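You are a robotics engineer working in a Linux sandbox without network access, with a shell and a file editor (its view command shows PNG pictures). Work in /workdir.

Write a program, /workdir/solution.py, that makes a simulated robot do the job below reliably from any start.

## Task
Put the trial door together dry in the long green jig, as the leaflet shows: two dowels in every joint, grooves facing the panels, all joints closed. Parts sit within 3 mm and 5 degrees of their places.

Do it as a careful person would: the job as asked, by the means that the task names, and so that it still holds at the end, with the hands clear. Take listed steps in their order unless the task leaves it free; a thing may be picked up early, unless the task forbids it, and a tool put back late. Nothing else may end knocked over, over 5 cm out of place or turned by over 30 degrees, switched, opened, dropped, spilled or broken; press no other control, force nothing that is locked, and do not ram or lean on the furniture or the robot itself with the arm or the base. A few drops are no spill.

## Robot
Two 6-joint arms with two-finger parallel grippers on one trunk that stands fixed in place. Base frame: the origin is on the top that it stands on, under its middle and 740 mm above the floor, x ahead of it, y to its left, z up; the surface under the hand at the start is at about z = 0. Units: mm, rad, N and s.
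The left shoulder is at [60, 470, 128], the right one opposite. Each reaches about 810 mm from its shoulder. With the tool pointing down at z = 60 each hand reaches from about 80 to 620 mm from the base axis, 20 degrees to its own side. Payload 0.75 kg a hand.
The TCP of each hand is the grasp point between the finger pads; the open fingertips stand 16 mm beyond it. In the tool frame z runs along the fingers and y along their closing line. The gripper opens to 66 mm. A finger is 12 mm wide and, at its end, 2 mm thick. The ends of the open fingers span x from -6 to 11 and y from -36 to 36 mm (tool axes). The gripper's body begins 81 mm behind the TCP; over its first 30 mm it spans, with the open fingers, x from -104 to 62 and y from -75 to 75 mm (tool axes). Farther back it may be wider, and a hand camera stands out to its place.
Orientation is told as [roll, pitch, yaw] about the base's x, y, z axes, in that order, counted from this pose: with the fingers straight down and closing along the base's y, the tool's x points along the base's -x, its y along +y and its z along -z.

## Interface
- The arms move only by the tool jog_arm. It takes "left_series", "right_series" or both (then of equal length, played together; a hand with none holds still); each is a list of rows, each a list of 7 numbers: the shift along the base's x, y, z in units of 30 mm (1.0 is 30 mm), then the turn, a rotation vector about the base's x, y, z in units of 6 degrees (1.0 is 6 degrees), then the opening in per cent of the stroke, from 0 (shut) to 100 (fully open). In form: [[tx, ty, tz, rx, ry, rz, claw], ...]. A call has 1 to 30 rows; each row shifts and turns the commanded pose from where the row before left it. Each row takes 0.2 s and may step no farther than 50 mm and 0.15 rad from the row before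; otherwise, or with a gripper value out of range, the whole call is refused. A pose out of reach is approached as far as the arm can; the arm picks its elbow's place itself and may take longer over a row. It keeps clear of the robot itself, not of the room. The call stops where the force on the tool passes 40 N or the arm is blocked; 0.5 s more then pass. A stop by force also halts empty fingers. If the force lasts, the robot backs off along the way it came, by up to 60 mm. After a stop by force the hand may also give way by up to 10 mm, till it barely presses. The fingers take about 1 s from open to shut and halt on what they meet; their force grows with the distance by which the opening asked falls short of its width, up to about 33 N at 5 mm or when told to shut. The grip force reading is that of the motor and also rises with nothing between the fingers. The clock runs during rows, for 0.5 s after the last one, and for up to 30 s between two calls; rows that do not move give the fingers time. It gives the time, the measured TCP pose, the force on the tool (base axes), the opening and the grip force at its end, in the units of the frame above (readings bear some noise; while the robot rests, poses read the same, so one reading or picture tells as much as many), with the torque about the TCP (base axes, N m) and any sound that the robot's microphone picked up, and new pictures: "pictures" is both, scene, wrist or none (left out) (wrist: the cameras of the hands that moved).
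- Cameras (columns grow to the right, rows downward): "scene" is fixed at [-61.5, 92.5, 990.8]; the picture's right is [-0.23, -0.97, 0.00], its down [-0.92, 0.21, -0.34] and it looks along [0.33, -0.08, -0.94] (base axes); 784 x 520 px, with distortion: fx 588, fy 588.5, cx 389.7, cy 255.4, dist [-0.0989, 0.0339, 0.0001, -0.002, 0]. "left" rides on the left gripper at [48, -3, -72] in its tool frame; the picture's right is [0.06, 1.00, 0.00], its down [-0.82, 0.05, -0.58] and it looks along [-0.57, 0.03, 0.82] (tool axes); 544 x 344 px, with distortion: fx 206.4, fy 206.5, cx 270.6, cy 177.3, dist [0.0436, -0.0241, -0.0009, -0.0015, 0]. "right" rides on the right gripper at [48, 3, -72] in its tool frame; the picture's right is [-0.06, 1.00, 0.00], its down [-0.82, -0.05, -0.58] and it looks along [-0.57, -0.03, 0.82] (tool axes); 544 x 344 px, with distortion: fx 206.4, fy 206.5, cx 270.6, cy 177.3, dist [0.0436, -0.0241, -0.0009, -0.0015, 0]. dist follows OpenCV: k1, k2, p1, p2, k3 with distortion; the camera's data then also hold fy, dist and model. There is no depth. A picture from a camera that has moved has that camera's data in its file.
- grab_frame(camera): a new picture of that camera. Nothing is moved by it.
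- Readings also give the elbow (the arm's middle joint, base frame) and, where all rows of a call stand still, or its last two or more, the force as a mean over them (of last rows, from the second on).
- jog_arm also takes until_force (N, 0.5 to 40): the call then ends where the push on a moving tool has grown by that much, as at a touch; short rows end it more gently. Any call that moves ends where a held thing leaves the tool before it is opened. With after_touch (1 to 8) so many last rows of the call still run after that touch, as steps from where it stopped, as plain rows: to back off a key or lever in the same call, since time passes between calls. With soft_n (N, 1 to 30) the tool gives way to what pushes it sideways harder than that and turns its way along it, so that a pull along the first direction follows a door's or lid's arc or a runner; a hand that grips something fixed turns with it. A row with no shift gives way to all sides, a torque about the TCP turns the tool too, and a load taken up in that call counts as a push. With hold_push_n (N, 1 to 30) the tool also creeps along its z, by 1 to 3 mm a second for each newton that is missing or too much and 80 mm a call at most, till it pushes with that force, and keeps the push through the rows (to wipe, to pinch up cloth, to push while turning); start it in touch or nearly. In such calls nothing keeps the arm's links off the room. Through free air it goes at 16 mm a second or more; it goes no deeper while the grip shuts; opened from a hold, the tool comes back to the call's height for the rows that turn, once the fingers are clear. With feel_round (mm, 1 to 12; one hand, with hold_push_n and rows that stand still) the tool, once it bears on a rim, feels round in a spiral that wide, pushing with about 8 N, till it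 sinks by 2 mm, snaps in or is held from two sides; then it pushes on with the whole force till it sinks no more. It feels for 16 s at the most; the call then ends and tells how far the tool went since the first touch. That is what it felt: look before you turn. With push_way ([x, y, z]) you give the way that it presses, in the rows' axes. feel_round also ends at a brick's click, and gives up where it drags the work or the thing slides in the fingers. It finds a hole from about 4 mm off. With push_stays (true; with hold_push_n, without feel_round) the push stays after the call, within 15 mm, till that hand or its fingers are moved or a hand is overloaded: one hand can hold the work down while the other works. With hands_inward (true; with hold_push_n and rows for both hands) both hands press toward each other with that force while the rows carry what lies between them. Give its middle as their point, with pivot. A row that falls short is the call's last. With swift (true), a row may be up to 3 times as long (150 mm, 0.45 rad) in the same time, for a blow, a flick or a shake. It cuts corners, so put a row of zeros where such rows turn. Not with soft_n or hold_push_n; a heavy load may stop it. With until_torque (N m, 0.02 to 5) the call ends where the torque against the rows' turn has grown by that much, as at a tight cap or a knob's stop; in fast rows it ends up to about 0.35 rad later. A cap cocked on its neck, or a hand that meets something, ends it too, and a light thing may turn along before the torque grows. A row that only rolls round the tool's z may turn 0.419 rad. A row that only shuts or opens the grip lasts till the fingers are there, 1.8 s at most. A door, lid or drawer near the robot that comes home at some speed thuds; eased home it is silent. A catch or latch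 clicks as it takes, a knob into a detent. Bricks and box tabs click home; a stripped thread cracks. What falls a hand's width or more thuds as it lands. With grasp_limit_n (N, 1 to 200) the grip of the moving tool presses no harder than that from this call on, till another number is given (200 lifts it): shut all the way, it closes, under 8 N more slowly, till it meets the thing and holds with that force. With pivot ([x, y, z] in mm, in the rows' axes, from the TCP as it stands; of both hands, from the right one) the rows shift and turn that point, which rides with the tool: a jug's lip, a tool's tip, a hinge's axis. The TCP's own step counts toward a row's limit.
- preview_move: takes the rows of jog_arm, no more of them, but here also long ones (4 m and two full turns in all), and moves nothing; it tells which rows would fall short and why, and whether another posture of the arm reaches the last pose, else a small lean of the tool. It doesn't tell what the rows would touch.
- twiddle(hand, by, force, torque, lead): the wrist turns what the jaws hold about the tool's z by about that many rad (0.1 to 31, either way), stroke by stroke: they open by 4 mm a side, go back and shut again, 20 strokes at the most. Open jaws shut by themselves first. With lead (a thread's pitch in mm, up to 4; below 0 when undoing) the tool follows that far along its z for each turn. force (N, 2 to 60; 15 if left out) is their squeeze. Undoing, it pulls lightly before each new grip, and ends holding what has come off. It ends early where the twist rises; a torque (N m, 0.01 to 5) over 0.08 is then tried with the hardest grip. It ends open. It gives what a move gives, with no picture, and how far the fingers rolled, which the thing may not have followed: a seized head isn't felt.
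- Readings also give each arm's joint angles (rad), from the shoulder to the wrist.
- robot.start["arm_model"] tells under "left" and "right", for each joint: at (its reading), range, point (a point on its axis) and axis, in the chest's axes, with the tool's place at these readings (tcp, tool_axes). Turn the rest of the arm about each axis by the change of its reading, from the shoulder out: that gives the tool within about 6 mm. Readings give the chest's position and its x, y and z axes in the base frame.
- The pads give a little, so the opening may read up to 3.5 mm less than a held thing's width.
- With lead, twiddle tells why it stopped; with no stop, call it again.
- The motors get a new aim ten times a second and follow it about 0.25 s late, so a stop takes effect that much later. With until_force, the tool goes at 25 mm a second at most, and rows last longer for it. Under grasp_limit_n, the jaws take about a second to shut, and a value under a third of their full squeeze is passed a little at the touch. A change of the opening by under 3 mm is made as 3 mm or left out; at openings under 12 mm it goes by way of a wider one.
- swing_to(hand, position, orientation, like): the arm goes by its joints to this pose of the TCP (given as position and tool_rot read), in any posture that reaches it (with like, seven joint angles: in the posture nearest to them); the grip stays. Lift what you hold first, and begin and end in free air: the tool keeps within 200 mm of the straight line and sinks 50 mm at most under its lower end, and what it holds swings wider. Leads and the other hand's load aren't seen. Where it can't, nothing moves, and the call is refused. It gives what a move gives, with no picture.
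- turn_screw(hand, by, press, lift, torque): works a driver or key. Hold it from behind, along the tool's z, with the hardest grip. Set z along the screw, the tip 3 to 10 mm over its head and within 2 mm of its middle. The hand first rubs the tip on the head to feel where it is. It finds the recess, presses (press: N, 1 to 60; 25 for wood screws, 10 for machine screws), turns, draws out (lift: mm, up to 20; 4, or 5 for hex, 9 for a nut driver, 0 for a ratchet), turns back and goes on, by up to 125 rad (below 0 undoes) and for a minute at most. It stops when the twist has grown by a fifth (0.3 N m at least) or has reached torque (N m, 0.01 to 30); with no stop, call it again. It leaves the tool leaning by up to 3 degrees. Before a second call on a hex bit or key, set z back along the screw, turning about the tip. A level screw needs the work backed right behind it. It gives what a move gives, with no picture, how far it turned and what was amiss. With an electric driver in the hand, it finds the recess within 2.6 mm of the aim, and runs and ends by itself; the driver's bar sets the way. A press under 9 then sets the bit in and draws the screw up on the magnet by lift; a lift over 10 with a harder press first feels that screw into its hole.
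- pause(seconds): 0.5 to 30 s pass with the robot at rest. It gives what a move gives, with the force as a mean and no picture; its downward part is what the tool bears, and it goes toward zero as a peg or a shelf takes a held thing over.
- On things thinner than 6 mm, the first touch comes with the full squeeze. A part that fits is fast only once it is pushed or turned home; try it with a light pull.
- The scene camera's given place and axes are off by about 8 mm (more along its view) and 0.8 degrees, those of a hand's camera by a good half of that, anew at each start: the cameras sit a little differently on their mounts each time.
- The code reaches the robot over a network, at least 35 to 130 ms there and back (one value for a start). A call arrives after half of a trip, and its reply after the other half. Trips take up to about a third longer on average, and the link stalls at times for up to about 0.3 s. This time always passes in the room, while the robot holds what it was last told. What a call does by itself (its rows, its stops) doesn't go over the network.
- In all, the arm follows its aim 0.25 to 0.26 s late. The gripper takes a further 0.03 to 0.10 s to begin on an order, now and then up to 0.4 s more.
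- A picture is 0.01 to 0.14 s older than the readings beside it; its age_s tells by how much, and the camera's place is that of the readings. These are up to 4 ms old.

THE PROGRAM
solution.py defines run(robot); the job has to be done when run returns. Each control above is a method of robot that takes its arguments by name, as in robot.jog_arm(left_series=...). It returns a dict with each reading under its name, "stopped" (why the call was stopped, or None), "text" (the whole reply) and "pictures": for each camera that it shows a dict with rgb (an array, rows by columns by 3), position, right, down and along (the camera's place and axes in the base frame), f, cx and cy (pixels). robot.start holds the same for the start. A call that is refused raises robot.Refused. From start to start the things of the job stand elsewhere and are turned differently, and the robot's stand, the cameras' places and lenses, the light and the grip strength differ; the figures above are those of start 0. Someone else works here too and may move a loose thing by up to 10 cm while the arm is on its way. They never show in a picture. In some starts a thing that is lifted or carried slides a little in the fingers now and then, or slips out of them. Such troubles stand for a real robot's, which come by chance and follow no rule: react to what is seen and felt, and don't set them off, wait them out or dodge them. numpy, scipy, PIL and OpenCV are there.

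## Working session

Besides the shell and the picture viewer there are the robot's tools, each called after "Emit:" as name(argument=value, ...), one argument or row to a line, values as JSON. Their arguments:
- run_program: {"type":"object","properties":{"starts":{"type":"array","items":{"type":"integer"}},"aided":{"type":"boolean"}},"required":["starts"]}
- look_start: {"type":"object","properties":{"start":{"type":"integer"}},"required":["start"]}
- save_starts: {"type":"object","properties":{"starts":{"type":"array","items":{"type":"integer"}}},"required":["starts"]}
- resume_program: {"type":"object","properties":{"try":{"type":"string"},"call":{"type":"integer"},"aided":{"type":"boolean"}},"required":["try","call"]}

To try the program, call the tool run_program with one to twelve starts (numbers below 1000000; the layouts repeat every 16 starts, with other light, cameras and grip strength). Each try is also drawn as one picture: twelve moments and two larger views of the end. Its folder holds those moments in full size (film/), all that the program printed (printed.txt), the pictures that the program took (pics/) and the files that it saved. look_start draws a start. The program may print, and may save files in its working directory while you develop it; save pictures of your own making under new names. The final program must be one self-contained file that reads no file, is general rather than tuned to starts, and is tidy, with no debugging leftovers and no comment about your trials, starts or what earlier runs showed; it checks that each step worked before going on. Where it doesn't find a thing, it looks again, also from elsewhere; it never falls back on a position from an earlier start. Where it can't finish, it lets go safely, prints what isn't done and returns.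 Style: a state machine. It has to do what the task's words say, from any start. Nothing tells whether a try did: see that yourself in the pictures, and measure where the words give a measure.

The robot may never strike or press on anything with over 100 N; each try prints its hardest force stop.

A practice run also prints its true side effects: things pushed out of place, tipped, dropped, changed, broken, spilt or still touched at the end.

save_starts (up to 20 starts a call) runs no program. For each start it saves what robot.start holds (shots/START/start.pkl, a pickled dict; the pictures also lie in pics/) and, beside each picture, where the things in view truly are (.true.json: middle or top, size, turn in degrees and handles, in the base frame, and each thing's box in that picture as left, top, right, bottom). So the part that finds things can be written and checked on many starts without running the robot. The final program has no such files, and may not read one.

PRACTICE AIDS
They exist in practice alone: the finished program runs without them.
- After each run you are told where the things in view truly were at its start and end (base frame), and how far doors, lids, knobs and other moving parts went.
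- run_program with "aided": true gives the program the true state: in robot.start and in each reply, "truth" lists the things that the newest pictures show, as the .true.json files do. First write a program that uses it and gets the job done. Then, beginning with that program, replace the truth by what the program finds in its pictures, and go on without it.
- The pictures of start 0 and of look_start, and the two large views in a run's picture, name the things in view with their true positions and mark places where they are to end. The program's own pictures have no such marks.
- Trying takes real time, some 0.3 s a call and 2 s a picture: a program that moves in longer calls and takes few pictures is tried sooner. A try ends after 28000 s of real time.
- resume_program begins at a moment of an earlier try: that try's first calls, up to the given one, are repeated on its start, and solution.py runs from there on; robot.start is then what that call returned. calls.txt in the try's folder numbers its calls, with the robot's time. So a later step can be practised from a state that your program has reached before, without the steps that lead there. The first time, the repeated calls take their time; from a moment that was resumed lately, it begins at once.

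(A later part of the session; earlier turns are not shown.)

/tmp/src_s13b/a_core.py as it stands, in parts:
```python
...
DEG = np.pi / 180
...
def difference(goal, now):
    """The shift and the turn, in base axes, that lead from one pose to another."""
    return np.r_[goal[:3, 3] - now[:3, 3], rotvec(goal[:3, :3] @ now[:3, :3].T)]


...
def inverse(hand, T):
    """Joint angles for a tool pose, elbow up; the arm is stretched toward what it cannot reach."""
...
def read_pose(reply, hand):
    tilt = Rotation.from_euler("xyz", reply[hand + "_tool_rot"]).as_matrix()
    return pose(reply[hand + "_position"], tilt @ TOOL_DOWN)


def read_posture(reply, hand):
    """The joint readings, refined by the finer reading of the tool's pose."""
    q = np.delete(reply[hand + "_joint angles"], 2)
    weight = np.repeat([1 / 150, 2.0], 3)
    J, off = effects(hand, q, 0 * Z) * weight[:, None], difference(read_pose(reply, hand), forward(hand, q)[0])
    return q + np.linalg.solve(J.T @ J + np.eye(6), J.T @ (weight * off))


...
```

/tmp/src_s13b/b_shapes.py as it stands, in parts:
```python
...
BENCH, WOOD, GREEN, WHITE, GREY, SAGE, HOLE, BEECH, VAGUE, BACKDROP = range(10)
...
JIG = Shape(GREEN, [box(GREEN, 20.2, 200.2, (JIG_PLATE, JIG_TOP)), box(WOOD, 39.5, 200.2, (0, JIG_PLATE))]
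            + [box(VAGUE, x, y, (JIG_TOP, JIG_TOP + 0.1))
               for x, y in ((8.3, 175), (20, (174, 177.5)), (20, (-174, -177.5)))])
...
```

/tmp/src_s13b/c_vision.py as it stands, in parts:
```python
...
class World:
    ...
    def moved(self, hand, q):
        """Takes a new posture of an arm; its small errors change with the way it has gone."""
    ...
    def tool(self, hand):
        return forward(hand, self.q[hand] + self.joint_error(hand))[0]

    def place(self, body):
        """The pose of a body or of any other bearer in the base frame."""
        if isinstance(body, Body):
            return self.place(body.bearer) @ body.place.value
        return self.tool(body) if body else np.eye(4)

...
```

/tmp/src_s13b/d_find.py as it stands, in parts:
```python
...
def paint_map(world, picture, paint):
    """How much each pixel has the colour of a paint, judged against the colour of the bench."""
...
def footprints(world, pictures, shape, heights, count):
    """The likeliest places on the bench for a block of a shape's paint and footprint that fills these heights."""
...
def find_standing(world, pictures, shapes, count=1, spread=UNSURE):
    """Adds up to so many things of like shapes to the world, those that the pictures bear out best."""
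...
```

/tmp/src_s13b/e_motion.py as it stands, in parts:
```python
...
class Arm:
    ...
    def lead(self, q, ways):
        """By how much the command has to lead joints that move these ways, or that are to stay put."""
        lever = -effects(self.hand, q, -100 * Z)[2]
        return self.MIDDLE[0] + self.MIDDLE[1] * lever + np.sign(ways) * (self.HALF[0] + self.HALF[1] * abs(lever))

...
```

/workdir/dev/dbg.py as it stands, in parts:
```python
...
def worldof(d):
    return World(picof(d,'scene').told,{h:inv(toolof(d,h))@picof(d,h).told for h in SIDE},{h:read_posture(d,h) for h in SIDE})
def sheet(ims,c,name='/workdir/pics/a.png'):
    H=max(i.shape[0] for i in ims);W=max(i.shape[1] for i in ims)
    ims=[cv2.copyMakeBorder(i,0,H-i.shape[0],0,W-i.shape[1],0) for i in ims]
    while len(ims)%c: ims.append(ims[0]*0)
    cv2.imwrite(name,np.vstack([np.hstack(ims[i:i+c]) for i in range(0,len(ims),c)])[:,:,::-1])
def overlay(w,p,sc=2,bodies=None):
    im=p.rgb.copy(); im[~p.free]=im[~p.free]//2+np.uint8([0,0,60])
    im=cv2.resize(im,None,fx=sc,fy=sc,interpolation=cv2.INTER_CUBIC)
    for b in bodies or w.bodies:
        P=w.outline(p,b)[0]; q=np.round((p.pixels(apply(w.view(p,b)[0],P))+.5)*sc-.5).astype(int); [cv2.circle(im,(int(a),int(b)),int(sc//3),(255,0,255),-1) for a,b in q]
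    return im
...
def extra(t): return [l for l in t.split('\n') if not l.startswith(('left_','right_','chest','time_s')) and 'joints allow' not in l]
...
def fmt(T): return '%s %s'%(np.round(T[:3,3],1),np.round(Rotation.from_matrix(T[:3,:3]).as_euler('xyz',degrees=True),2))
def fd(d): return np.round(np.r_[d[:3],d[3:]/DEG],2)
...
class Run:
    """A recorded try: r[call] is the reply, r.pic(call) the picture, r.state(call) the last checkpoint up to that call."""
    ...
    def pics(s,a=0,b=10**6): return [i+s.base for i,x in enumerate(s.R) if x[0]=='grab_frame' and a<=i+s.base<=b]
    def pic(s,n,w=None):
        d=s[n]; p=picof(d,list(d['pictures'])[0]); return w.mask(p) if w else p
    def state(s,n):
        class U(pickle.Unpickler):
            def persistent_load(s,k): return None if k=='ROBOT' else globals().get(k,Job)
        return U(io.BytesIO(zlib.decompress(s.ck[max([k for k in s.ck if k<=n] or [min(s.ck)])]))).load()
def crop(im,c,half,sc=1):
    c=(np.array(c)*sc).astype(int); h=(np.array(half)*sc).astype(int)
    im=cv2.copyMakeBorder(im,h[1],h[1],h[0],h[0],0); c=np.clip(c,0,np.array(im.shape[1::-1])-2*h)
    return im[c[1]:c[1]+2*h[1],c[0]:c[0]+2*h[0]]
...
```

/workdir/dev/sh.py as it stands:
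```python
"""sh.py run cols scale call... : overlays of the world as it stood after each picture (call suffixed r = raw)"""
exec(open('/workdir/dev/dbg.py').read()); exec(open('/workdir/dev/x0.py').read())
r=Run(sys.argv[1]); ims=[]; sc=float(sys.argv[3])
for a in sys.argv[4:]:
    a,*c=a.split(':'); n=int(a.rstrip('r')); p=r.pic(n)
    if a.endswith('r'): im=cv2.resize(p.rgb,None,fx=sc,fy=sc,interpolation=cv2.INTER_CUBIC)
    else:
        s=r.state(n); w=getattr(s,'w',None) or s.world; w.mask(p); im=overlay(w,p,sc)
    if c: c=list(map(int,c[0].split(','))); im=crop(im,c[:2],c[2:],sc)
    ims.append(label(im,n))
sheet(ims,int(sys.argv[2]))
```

View /workdir/pics/a.png

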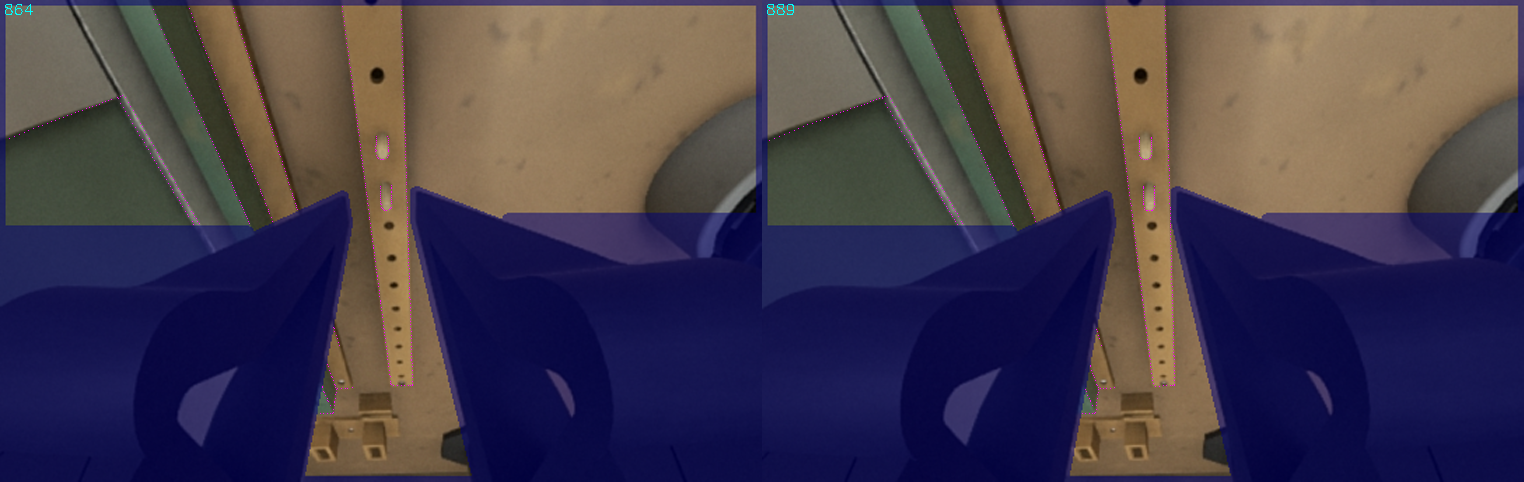

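```bash
cd /workdir && cat > dev/rd.py <<'E'
"""rd.py run hand from to: readings of one hand"""
exec(open('/workdir/dev/dbg.py').read())
r=Run(sys.argv[1]); h=sys.argv[2]
for n in range(int(sys.argv[3]),int(sys.argv[4])+1):
    d=r[n]
    if d['call']=='grab_frame': continue
    j=r.state(n); w=j.world; w.moved(h,read_posture(d,h))
    print(n,d['call'][:5],len(d['args'].get(h+'_series',[])),fmt(w.tool(h)),'F',np.round(d[h+'_ft_force']),'w',d[h+'_grip_width'],'q',np.round(w.q[h]/DEG),' '.join(extra(d['text']))[:150])
E
python3 dev/rd.py 041_start33 right 862 872; python3 - <<'E'
exec(open('/workdir/dev/dbg.py').read())
r=Run('041_start33'); j=r.state(864); w=j.world
print(fmt(w.place(j.part)),fmt(w.place(j.part)@j.piece.grip),fmt(w.place(j.rack)),fmt(w.place(j.jig)))
print([np.round(b.place.value[:3,3],1) for b in w.bodies if b.bearer is j.rack])
E
```

```text
862 jog_a 0 [261.1  -9.4 301.7] [-179.5    60.12 -135.05] F [ 0. -1. -1.] w 66.0 q [ 76.  -3.  98. -44.  38.  60.] stops so far: 2, the hardest at 40 N
863 jog_a 20 [220.7 -48.5 109.3] [179.72   4.47 -91.73] F [-0. -1.  1.] w 22.5 q [ 68.  17.  90.   5.  68. -19.] stops so far: 2, the hardest at 40 N
865 jog_a 12 [220.3 -51.1  63.9] [179.56   4.23 -91.47] F [1. 1. 3.] w 22.5 q [ 67.  20.  95.   6.  60. -20.] stops so far: 2, the hardest at 40 N
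866 jog_a 6 [220.6 -49.1  62.6] [179.67   4.98 -91.63] F [1. 3. 3.] w 22.5 q [ 67.  20.  95.   6.  59. -19.] stops so far: 2, the hardest at 40 N
867 jog_a 6 [220.1 -50.6  62.9] [179.35   4.57 -91.43] F [-2. -6.  0.] w 22.5 q [ 67.  20.  95.   6.  60. -20.] stops so far: 2, the hardest at 40 N
868 jog_a 7 [219.4 -51.2  64.1] [179.03   4.26 -91.56] F [-2. -8.  0.] w 22.5 q [ 67.  20.  95.   6.  60. -20.] stops so far: 2, the hardest at 40 N
869 jog_a 6 [221.  -49.3  61.5] [-179.88    4.94  -91.32] F [1. 0. 2.] w 22.5 q [ 68.  20.  95.   5.  59. -19.] stops so far: 2, the hardest at 40 N
870 jog_a 6 [220.4 -49.5  62.8] [179.83   4.73 -91.26] F [-3. -7. -2.] w 22.5 q [ 68.  20.  95.   6.  59. -20.] stops so far: 2, the hardest at 40 N
871 jog_a 3 [220.8 -49.8  62.7] [179.92   4.64 -91.26] F [-1. -6.  0.] w 0.0 q [ 68.  20.  95.   5.  59. -20.] stops so far: 2, the hardest at 40 N
872 jog_a 3 [220.1 -49.4  62.7] [179.76   4.75 -91.25] F [-2. -4.  1.] w 26.0 q [ 68.  20.  95.   6.  59. -20.] stops so far: 2, the hardest at 40 N
[219.7 -48.1   8. ] [ 0.14  0.51 -0.63] [220.1 -46.1  46.7] [179.49   3.14 -90.65] [220.8  50.    0.1] [ 0.04  0.55 -0.63] [320.9  48.9  -0.2] [ 0.04  0.03 -0.63]
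[array([ -0. , -98.1,   7.9]), array([  0., -70.,   8.])]
```

```bash
cd /workdir && python3 - <<'E'
exec(open('/workdir/dev/dbg.py').read())
r=Run('041_start33')
print(r[865]['text'][-900:])
for n in (861,864,871,873,886,889):
    j=r.state(n); print(n,fd(difference(j.rig.arms['right'].aim,read_pose(r[n],'right'))))
print(np.sum(r[865]['args']['right_series'],0)[:6]*[30,30,30,6,6,6],np.sum(r[866]['args']['right_series'],0)[:6]*[30,30,30,6,6,6])
last=0
for n in sorted(r.ck):
    j=r.state(n); d=difference(j.rig.arms['right'].aim,read_pose(r[n],'right'))
    q=read_posture(r[n],'right'); e=(inverse('right',j.rig.arms['right'].aim)-q-j.rig.arms['right'].lead(q,0))/DEG
    if n>700 and abs(d[2]-last)>4: print(n,fd(d),e.round(1))
    last=d[2]
    if n>900: break
E
```

```text
time_s: 2129.3
left_position: [341.8, 457.6, 300.7]
left_tool_rot: [-0.056, -0.019, -0.749]
left_ft_force: [7.0, 0.2, 3.7]
left_mean force: [6.56, -0.45, 4.34]
left_ft_torque: [0.08, -0.12, 0.02]
left_grip_width: 26.0
left_gripper_force: 0.2
left_joint angles: [0.005, -0.216, 0.0, 1.564, 0.056, 1.819, -0.731]
left_elbow: [53.9, 469.9, 434.0]
right_position: [216.4, -48.1, 67.0]
right_tool_rot: [0.056, -0.115, 1.47]
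right_ft_force: [0.8, 1.1, 2.6]
right_mean force: [0.48, 1.01, 3.05]
right_ft_torque: [-0.17, 0.07, 0.01]
right_grip_width: 22.5
right_gripper_force: 0.1
right_joint angles: [1.178, 0.347, 0.0, 1.653, 0.098, 1.051, -0.34]
right_elbow: [121.1, -324.2, 389.9]
right joints allow a turn about the tool's z of: [3.316, -2.618]
chest position: [0.1, -0.0, 128.0]
chest axes: [[1.0, 0.0, 0.0], [0.0, 1.0, 0.0], [0.0, 0.0, 1.0]]
stops so far: 2, the hardest at 40 N
861 [-0.83  3.37 -7.3   0.1  -0.11  0.91]
864 [  0.4    3.81 -15.15  -0.72   0.23   0.77]
871 [  0.04   8.43 -10.57  -0.13  -0.03   0.78]
873 [ 1.96  7.18  5.38  1.49 -1.05  0.74]
886 [-5.19  6.15 -9.31 -1.42 -0.97  0.91]
889 [  1.6    7.52 -11.84  -0.13   0.19   0.59]
[ -0.75  -1.26 -46.53  -0.47  -0.34   0.06] [ 0.69  2.43  2.58  1.38 -0.21 -0.16]
752 [-0.28  1.25  0.12  0.5  -0.18  0.4 ] [-0.   1.1  0.7 -0.4 -0.7  0.6]
814 [-0.73  2.87 -7.8  -0.08 -0.1   0.72] [-0.   1.7  1.4 -0.6 -1.3  0.8]
864 [  0.4    3.81 -15.15  -0.72   0.23   0.77] [ 0.1  3.3  0.2 -0.  -1.  -0.8]
871 [  0.04   8.43 -10.57  -0.13  -0.03   0.78] [ 0.4  3.6 -1.1 -0.1 -0.6 -0.4]
873 [ 1.96  7.18  5.38  1.49 -1.05  0.74] [ 0.3  1.3 -0.6 -0.4 -0.7 -0.5]
886 [-5.19  6.15 -9.31 -1.42 -0.97  0.91] [ 1.7 -1.8  4.6 -1.3 -3.1  0.3]
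898 [ 0.68  7.53  6.6   1.84 -0.86  0.66] [ 0.3  1.1 -0.5 -0.1 -0.9 -0.5]
908 [-5.82  5.95 -9.84 -1.29 -0.78  0.52] [ 1.6 -1.8  4.7 -1.2 -2.9  0.6]
```

```bash
cd /workdir; dev/lr 041_start38 28 84 150 | head -30; grep -h -B3 "left the tool" runs/041_start37/log.txt | cut -c1-150 | head -5; python3 dev/sh.py 041_start38 3 1 34 44r 46r 57r 59r 55r
```

```text
[31] fit [ 12. 42. 180.05] [413.2 383.7 3.8] [ 0.06 0.01 -0.28] 90
[31] fit [ 12. 42. 180.05] [262.4 382.7 4.7] [ 0.19 -0.21 -179.86] 87
[31] fit [ 12. 42. 180.05] [337.6 381.9 5. ] [-0.42 0.07 -0.27] 83
[31] bores [0.99 0.41] ends [[0.35, 1.0], [0.55, 0.95], [0.47, 0.37]]
[31] jig [317.3 48.5 -2.1] [-0.06 0.15 -0.13] [array([-0.78, 0.15, 0.07, 2.05, 0.65, -3.66]), array([-0.66, 0.06, 0.17, 0.91, 1.41, 0.33])]
[31] [ 24. 351. 42.3] [-99.8 0.1 0.3] [-0. -0.2 0.01]
[ 12. 346. 42.] [ 46. -248. 6.1] [-0.13 0.2 89.97]
[ 12. 346. 42.] [-189.5 148.8 2.2] [ 0.06 -1.75 161.65]
[ 5. 118. 189.] [ 29.5 -316.8 6. ] [ 0.01 1.23 89.95]
[ 5. 118. 189.] [ 30.2 -373.2 7.7] [-0.31 -1.07 89.89]
[ 12. 42. 180.05] [ 95.3 335.3 6.4] [ 0.12 -0.1 -0.23]
[ 12. 42. 180.05] [-55.5 334. 7.1] [ 0.13 -0.07 -179.73]
[ 12. 42. 180.05] [ 19.8 333.2 7.5] [ 0.35 0.03 179.75]
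[31] ## choose None t=83
[31] grip left 13 0 0 4.4 72
[31] ## reach bottom rail t=83
[34] look [0.77 0.82]
[34] look part 0.97
[34] ## grasp bottom rail t=103
[37] width 11.1 33.4
[37] ## hoist bottom rail t=109
[38] STOP stopped in row 10 (left hand): the held thing left the tool; the commanded pose is now the measured one
[39] TROUBLE hoist a move was cut short
[39] ## let_go bottom rail t=113
[41] ## search bottom rail t=116
[54] fit [ 12. 346. 42.] [495.6 89.9 -3.7] [ -0.42 0.55 175.59] 55
[54] fit [ 12. 346. 42.] [495.3 90.6 -3.1] [ -0.49 0.59 175.65] 53
[54] fit [ 12. 346. 42.] [495.2 91.4 -2.5] [ -0.13 0.6 175.53] 52
[69] TROUBLE search the part cannot be found
[69] ## search bottom rail t=192
[407] CHECKPOINT grasp muntin t=986
[411]   width 11.1 27.9
[411] CHECKPOINT hoist muntin t=993
[412] STOP stopped in row 7 (left hand): the held thing left the tool; the commanded pose is now the measured one
--Traceback (most recent call last):
  File "/workdir/dev/sh.py", line 5, in <module>
    a,*c=a.split(':'); n=int(a.rstrip('r')); p=r.pic(n)
                                               ~~~~~^^^
  File "<string>", line 43, in pic
IndexError: list index out of range
```

```bash
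cd /workdir && sed -i "s/n=int(a.rstrip('r')); p=r.pic(n)/n=max(r.pics(0,int(a.rstrip('r')))); p=r.pic(n)/" dev/sh.py && python3 dev/sh.py 041_start38 3 0.9 34 44r 54r:392,300,272,172
```

```text
(no output)
```

View /workdir/pics/a.png

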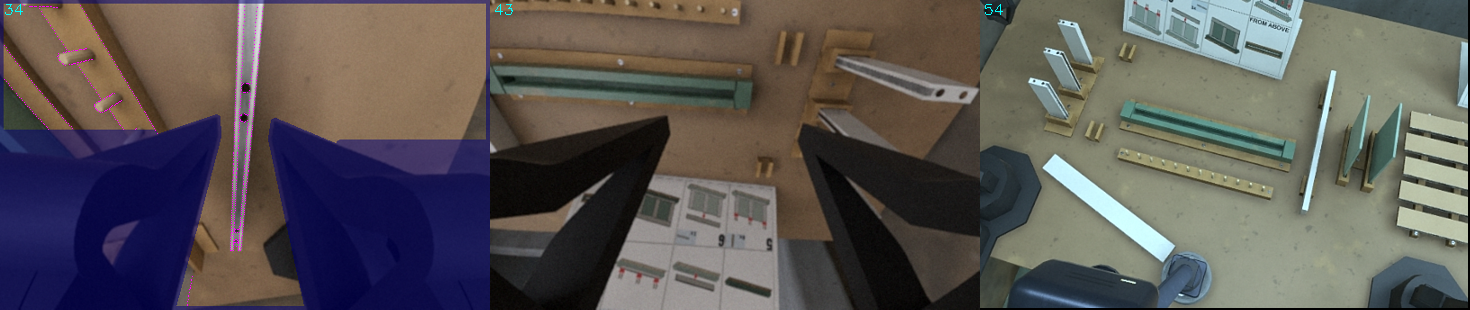

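```bash
cd /workdir; dev/lr 041_start45 31 92 130 | grep -v " fit\|nudge\|## \|^\[ " | head -48; python3 dev/sh.py 041_start45 2 1.4 61 62
```

```text
[31] bores [0.97 0.17] ends [[0.34, 1.0], [0.58, 0.95], [0.31, 0.5]]
[31] jig [332.1 41. 1.8] [-0.33 -0.03 -0.14] [array([ 0.51, 0.18, -0.2 , -0.84, -3.47, -1.58]), array([-0.43, -0.4 , 0.17, 0.83, -
[31] [ 24. 351. 42.3] [-99.8 -43.6 -0.2] [ 0.21 -0.29 0.05]
[31] grip left 13 0 0 0.1 67
[31] grip left 13 0 6 2.3 74
[31] grip left 13 5 3 4.3 72
[31] grip left 13 -5 0 4.4 65
[35] look [0.49 0. ]
[35] look part 0.93
[39] width 11.3 28.3
[42] look [0.75 0. ]
[42] look load 0.89
[42] held 160 [ 0.02 -0.57 -0.95 -0.21 -0.04 -0.13]
[44] watch right 180 45 72 12
[48] look [0.83 0.82]
[48] look load 0.7
[48] held [ 0.19 -0.26 -0.35 -0.01 -0.14 -0.07]
[52] look [0.84 0.82]
[52] look load 0.68
[52] align [ 0.28 0.15 -1.49 -0.25 -0.19 0.07]
[53] lower [-0.11 0.53 19.71 0.04 0.05 0.06] [-2.7 3.9 0.07]
[54] lower () [-0.27 1.9 13.15 0.75 0.3 -0.04] [-0.03 0.56 2.19]
[55] pushed [ 0.15 0.4 12.48 -0.33 -0.05 -0.1 ] [0.11 0.6 ] [ 5.66 -9.31 6.03]
[58] look [0.82 0.78]
[58] wider 346.0 -5 0.65
[58] look load 0.65
[58] seen [ 0.23 2.38 12.72 4.2 -0.12 -0.05]
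[62] look [0.85 0.82]
[62] look door 0.6
[62] RESULT bottom rail [ 0.07 -0.02 13.88 0.25 0.04 -0. ] 0.6 0.0
[62] TROUBLE check the part is not home
[67] width 11.3 27.8
[71] look [0.85 0.84]
[71] wider 346.0 5 0.7
[71] look load 0.7
[76] look [0.82 0.81]
[76] look load 0.66
[76] align [ 0.64 -0.9 -0.1 -0.18 0.3 -0.05]
[77] lower [ 0.11 -1.13 20.69 0.1 0.53 -0.08] [-2.54 3.24 0.6 ]
[78] lower () [-0.57 0.03 13.69 0.77 0.84 -0.11] [ 1.22 -1.45 2.99]
[79] pushed [-0.62 0.73 12.43 -0.02 -0.26 0. ] [-0.78 0.75] [ 1.81 -2.05 0.97]
[80] pushed [-0.01 -3.55 11.21 -0.66 0.11 -0.03] [ 0.06 -3.13] [-4.51 4.53 8.72]
[81] pushed [-0.09 -3.57 10.84 -0.73 -0.18 -0.13] [-0.2 -3.11] [-0.31 -0.71 12.66]
[84] look [0.83 0.8 ]
[84] wider 346.0 -5 0.63
[84] look load 0.63
[84] seen [ 0.24 0.05 12.93 4.25 -0.26 -0.03]
[88] look [0.83 0.77]
```

View /workdir/pics/a.png

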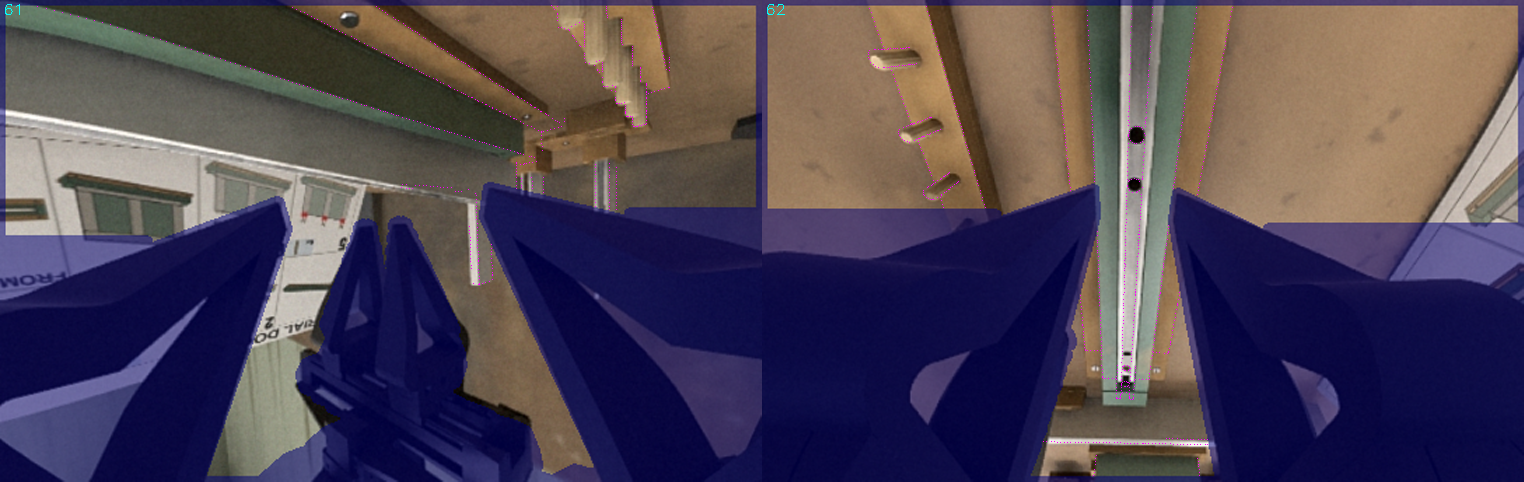

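```bash
cd /workdir && head -14 runs/041_start45/log.txt | cut -c1-150; grep -h "calibrated\|^\[.*rack" runs/041_start45/log.txt; cat dev/t_survey.py dev/t_cal.py dev/par2; for f in runs/041_start*/log.txt runs/033_start*/log.txt; do echo $(echo $f | cut -c15-16) $(grep -h "\] jig" $f | tail -1 | cut -c5-30) $(grep -h "\] \[ 24. *351" $f | tail -1| cut -c26-48); done
```

```text
[0] CHECKPOINT survey None t=0
[6]    fit [ 79.  400.4  36.1] [317.2  66.1   6.5] [-0.01  0.03  0.32] 76
[6]    fit [ 24. 351.  20.] [217.7  13.5   0.1] [-0.   -0.    0.38] 76
[27] calibrated 0.81
[27] calibrated 0.76
[27] rack (np.float64(0.7719435736677116), 0) scene 0.79
[27]    fit [ 12. 346.  42.] [ 378.1 -248.7    8.3] [ 0.   -0.16 90.05] 90
[27]    fit [ 12. 346.  42.] [378.  247.6   8. ] [-0.03 -0.74 90.05] 87
[27]    fit [ 12. 346.  42.] [191.2 246.9   8.6] [-0.21 -0.42 89.86] 64
[27]    fit [ 12. 346.  42.] [191.4 246.8   8.8] [-0.2  -0.37 89.88] 64
[27]    fit [ 12. 346.  42.] [191.3 246.8   8.6] [-0.22 -0.36 89.85] 63
[27]    fit [ 12. 346.  42.] [ 568.3 -252.9    4.5] [ 0.5   0.16 89.74] 51
[27]    fit [ 12. 346.  42.] [ 567.3 -248.3    9.6] [-0.15 -0.06 90.14] 50
[27]    fit [ 12. 346.  42.] [ 196.9 -250.1    7.8] [-0.24 -0.19 90.11] 48
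[27] calibrated 0.81
[27] calibrated 0.76
[27] rack (np.float64(0.7719435736677116), 0) scene 0.79
"""t_survey.py run... : replays the recorded calls through the survey"""
exec(open('/workdir/dev/dbg.py').read())
import os
S=[]
def log(*a):
    if os.environ.get('V'): print(*a)
    if a[0] in('calibrated','rack'): S.append(' '.join(str(np.round(x,2)) if not isinstance(x,str) else x[:4] for x in a))
def save(*a): pass
class Replay:
    Refused=KeyError
    def __init__(s,r): s.r=r; s.start=r[0]; s.pics=r.pics(); s.n=0
    def grab_frame(s,camera):
        s.n=s.pics.pop(0); assert camera in s.r[s.n]['pictures']; return s.r[s.n]
    def __getattr__(s,k): return lambda **kw: s.r[s.pics[0]]
for name in sys.argv[1:]:
    t0=time.time(); j=Job(Replay(Run(name))); S.clear()
    while j.state!='choose': j.visits[j.state]+=1; j.state=getattr(j,j.state)()
    w=j.world; J=inv(w.place(j.jig)); names={v:k for k,v in globals().items() if isinstance(v,Shape)}
    print(name,'%.0fs'%(time.time()-t0),np.round(w.place(j.jig)[:2,3]),*S,' '.join('%s%s'%(names[b.shape][:3],np.round((J@w.place(b))[:2,3]).astype(int)) for b in w.bodies[1:] if b.shape is not DOWEL),flush=True)
exec(open('/workdir/dev/dbg.py').read())
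S=[]
def log(*a): S.append(a[3])
for name in sys.argv[1:]:
    t0=time.time(); r=Run(name); w=worldof(r[0]); ns=r.pics()[:17]
    w.cov[:6,:6]*=1e-6
    P=[r.pic(n,w) for n in ns]; scene=P[0]; out=name[:3]+name[9:]; B=[]
    for s in (JIG,RACK):
        S.clear(); B+=find_standing(w,[scene],[s],spread=(10,30,3,.003,.003,.05)); out+=' %s'%S[:2]
    jig,rack=B; rack.shape=FULL_RACK
    for b in (jig,rack):
        if w.place(b)[0,0]<0: w.turn_about(b)
    out+='%s %.0f'%(np.round(w.place(jig)[:2,3]),(inv(w.place(jig))@w.place(rack))[1,3])
    w.put(rack,jig,inv(w.place(jig))@w.place(rack),(2,10,2,.003,.003,.01))
    w.put(jig,None,w.place(jig),(18,18,2,.003,.003,.02))
    for h in SIDE:
        pics=[p for p in P[3:] if p.hand==h]
        f=w.see_fingers(pics[0]); [w.mask(p) for p in pics]
        before=w.state(); res=[]
        for k in range(7):
            order=np.roll(np.arange(7),-k)
            for i in order:
                for b in (jig,rack): w.observe(pics[i],b)
            sc=np.mean([agreement(w,pics,b,need=np.inf) for b in (jig,rack)])
            res.append((sc,w.state(),order[0])); w.restore(before)
        w.restore(max(res,key=lambda x:x[0])[1])
        out+=' | '+' '.join('%d'%(x[0]*100) for x in res)
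    print(out,'|',np.round(w.place(jig)[:2,3]),np.round((inv(w.place(jig))@w.place(rack))[1,3],1),'%.0fs'%(time.time()-t0),flush=True)
#!/bin/bash
# par2 script args... : splits the args over two cores
export OMP_NUM_THREADS=1 OPENBLAS_NUM_THREADS=1
s=$1; shift
python3 $s $(printf '%s\n' "$@" | awk 'NR%2') > /tmp/o1 2>&1 & python3 $s $(printf '%s\n' "$@" | awk 'NR%2==0') > /tmp/o2 2>&1; wait; cat /tmp/o1 /tmp/o2
32 jig [323.2 1.7 -1. ] [ [-99.8 0.2 -0.1] [-0
33 jig [320.9 47.9 1.2] [ [-99.9 0. -0. ] [-0
34 jig [316.5 -6.8 -1.7] [ [-99.6 0.5 0. ] [-0
35 jig [314.3 2.9 -0. ] [ [-100.3 0.2 -0.5]
36 jig [322.6 -4. 0.6] [ [-99.7 0.1 0. ] [ 0
37 jig [320.8 52.9 -0.6] [ [-99.9 0.1 0.4] [ 0
38 jig [317.3 48.5 -2.1] [ [-99.8 0.1 0.3] [-0
39 jig [318.8 98.4 -0.1] [ [-99.7 0. -0.1] [-0
40 jig [323.7 49. -2. ] [ [-99.4 -0. 1.7] [ 0
44 jig [323.5 49.6 1.6] [ [-100.1 -0.1 0. ]
45 jig [332.1 41. 1.8] [ [-99.8 -43.6 -0.2] [ 0
47 jig [323.3 -3.8 0.3] [ [-100.2 0.1 0.4]
16 jig [323.1 1.1 1.5] [ [-100. -0.4 0.3]
17 jig [321.9 47.6 -2.5] [ [-100. -0. 0.1]
19 jig [314.6 1.2 0.3] [ [-99.9 -0. 0.2] [ 0
20 jig [323.8 -6. 0.6] [ [-99.8 0. -0.4] [0.
21 jig [320.5 54.2 -1.8] [ [-100. 0.1 0.3]
22 jig [317.6 49. 1.1] [ [-100.2 -0.1 -0.2]
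23 jig [319.4 97.8 0.8] [ [-99.8 -0.2 0.5] [-0
24 jig [324.4 49.7 -0.6] [ [-100.2 -0.1 -0.3]
26 jig [315.2 -0.8 -0.8] [ [-99.9 0.1 0.2] [-0
27 jig [317.6 50.9 -0.9] [ [-99.9 0.1 0.4] [-0
28 jig [323.3 49.9 0.8] [ [-99.9 0.2 0.5] [-0
30 jig [324.6 52.9 1.6] [ [-100. -0.1 -0.6]
```

```bash
cd /workdir && python3 - <<'E'
exec(open('/workdir/dev/dbg.py').read())
def log(*a): print(*a)
r=Run('041_start45'); w=worldof(r[0]); p=r.pic(r.pics()[0],w)
print([fmt(g) for g in footprints(w,[p],JIG,np.linspace(14,33,3),6)])
pm=paint_map(w,p,GREEN)
find_standing(w,[p],[JIG],1,(10,30,3,.003,.003,.05))
c=(400,240);h=(170,75)
sheet([crop(overlay(w,p,2),c,h,2),crop(cv2.resize(np.uint8(np.dstack([pm]*3)*255),None,fx=2,fy=2),c,h,2)],2)
E
grep -h "calibrated\|^\[.*rack (" runs/041_start*/log.txt | paste - - - | awk '{printf "%s %s %s %s; ",$3,$6,substr($9,13,4),$12}'
```

```text
['[321.   7.   0.] [0.   0.   0.86]', '[318. 223.   0.] [0.   0.   0.86]', '[ 321. -209.    0.] [0. 0. 0.]', '[ 372. -371.    0.] [ 0.    0.   46.36]', '[ 504. -425.    0.] [ 0.    0.   89.29]', '[ 273. -422.    0.] [ 0.    0.   89.29]']
   fit [ 79.  400.4  36.1] [317.2  66.1   6.5] [-0.01  0.03  0.32] 76
0.89 0.83 0.79 0.87; 0.73 0.76 0.80 0.78; 0.86 0.86 0.81 0.9; 0.82 0.81 0.79 0.87; 0.85 0.86 0.73 0.88; 0.84 0.84 0.80 0.86; 0.82 0.83 0.77 0.9; 0.8 0.82 0.80 0.86; 0.84 0.82 0.84 0.9; 0.83 0.8 0.76 0.84; 0.86 0.81 0.83 0.89; 0.81 0.76 0.77 0.79; 0.88 0.85 0.76 0.9; 
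```

View /workdir/pics/a.png

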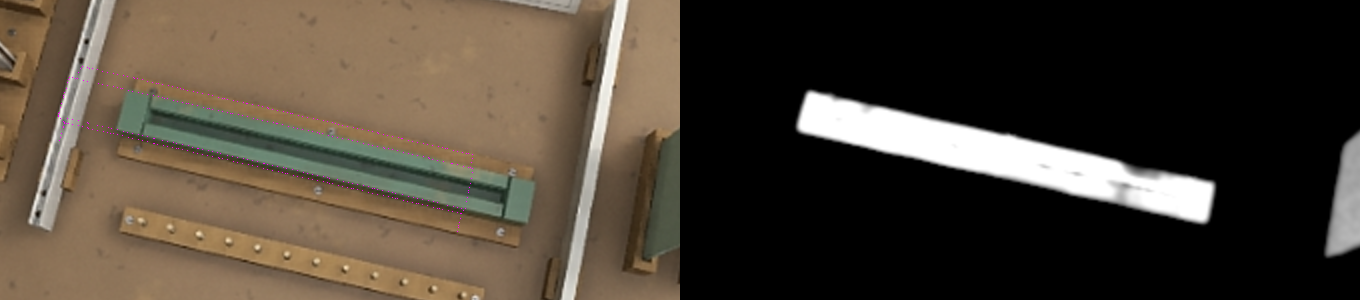

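```bash
cd /workdir && wc -l src/*.py
```

```text
  163 src/a_core.py
  161 src/b_shapes.py
  384 src/c_vision.py
  122 src/d_find.py
  294 src/e_motion.py
  790 src/f_job.py
 1914 total
```

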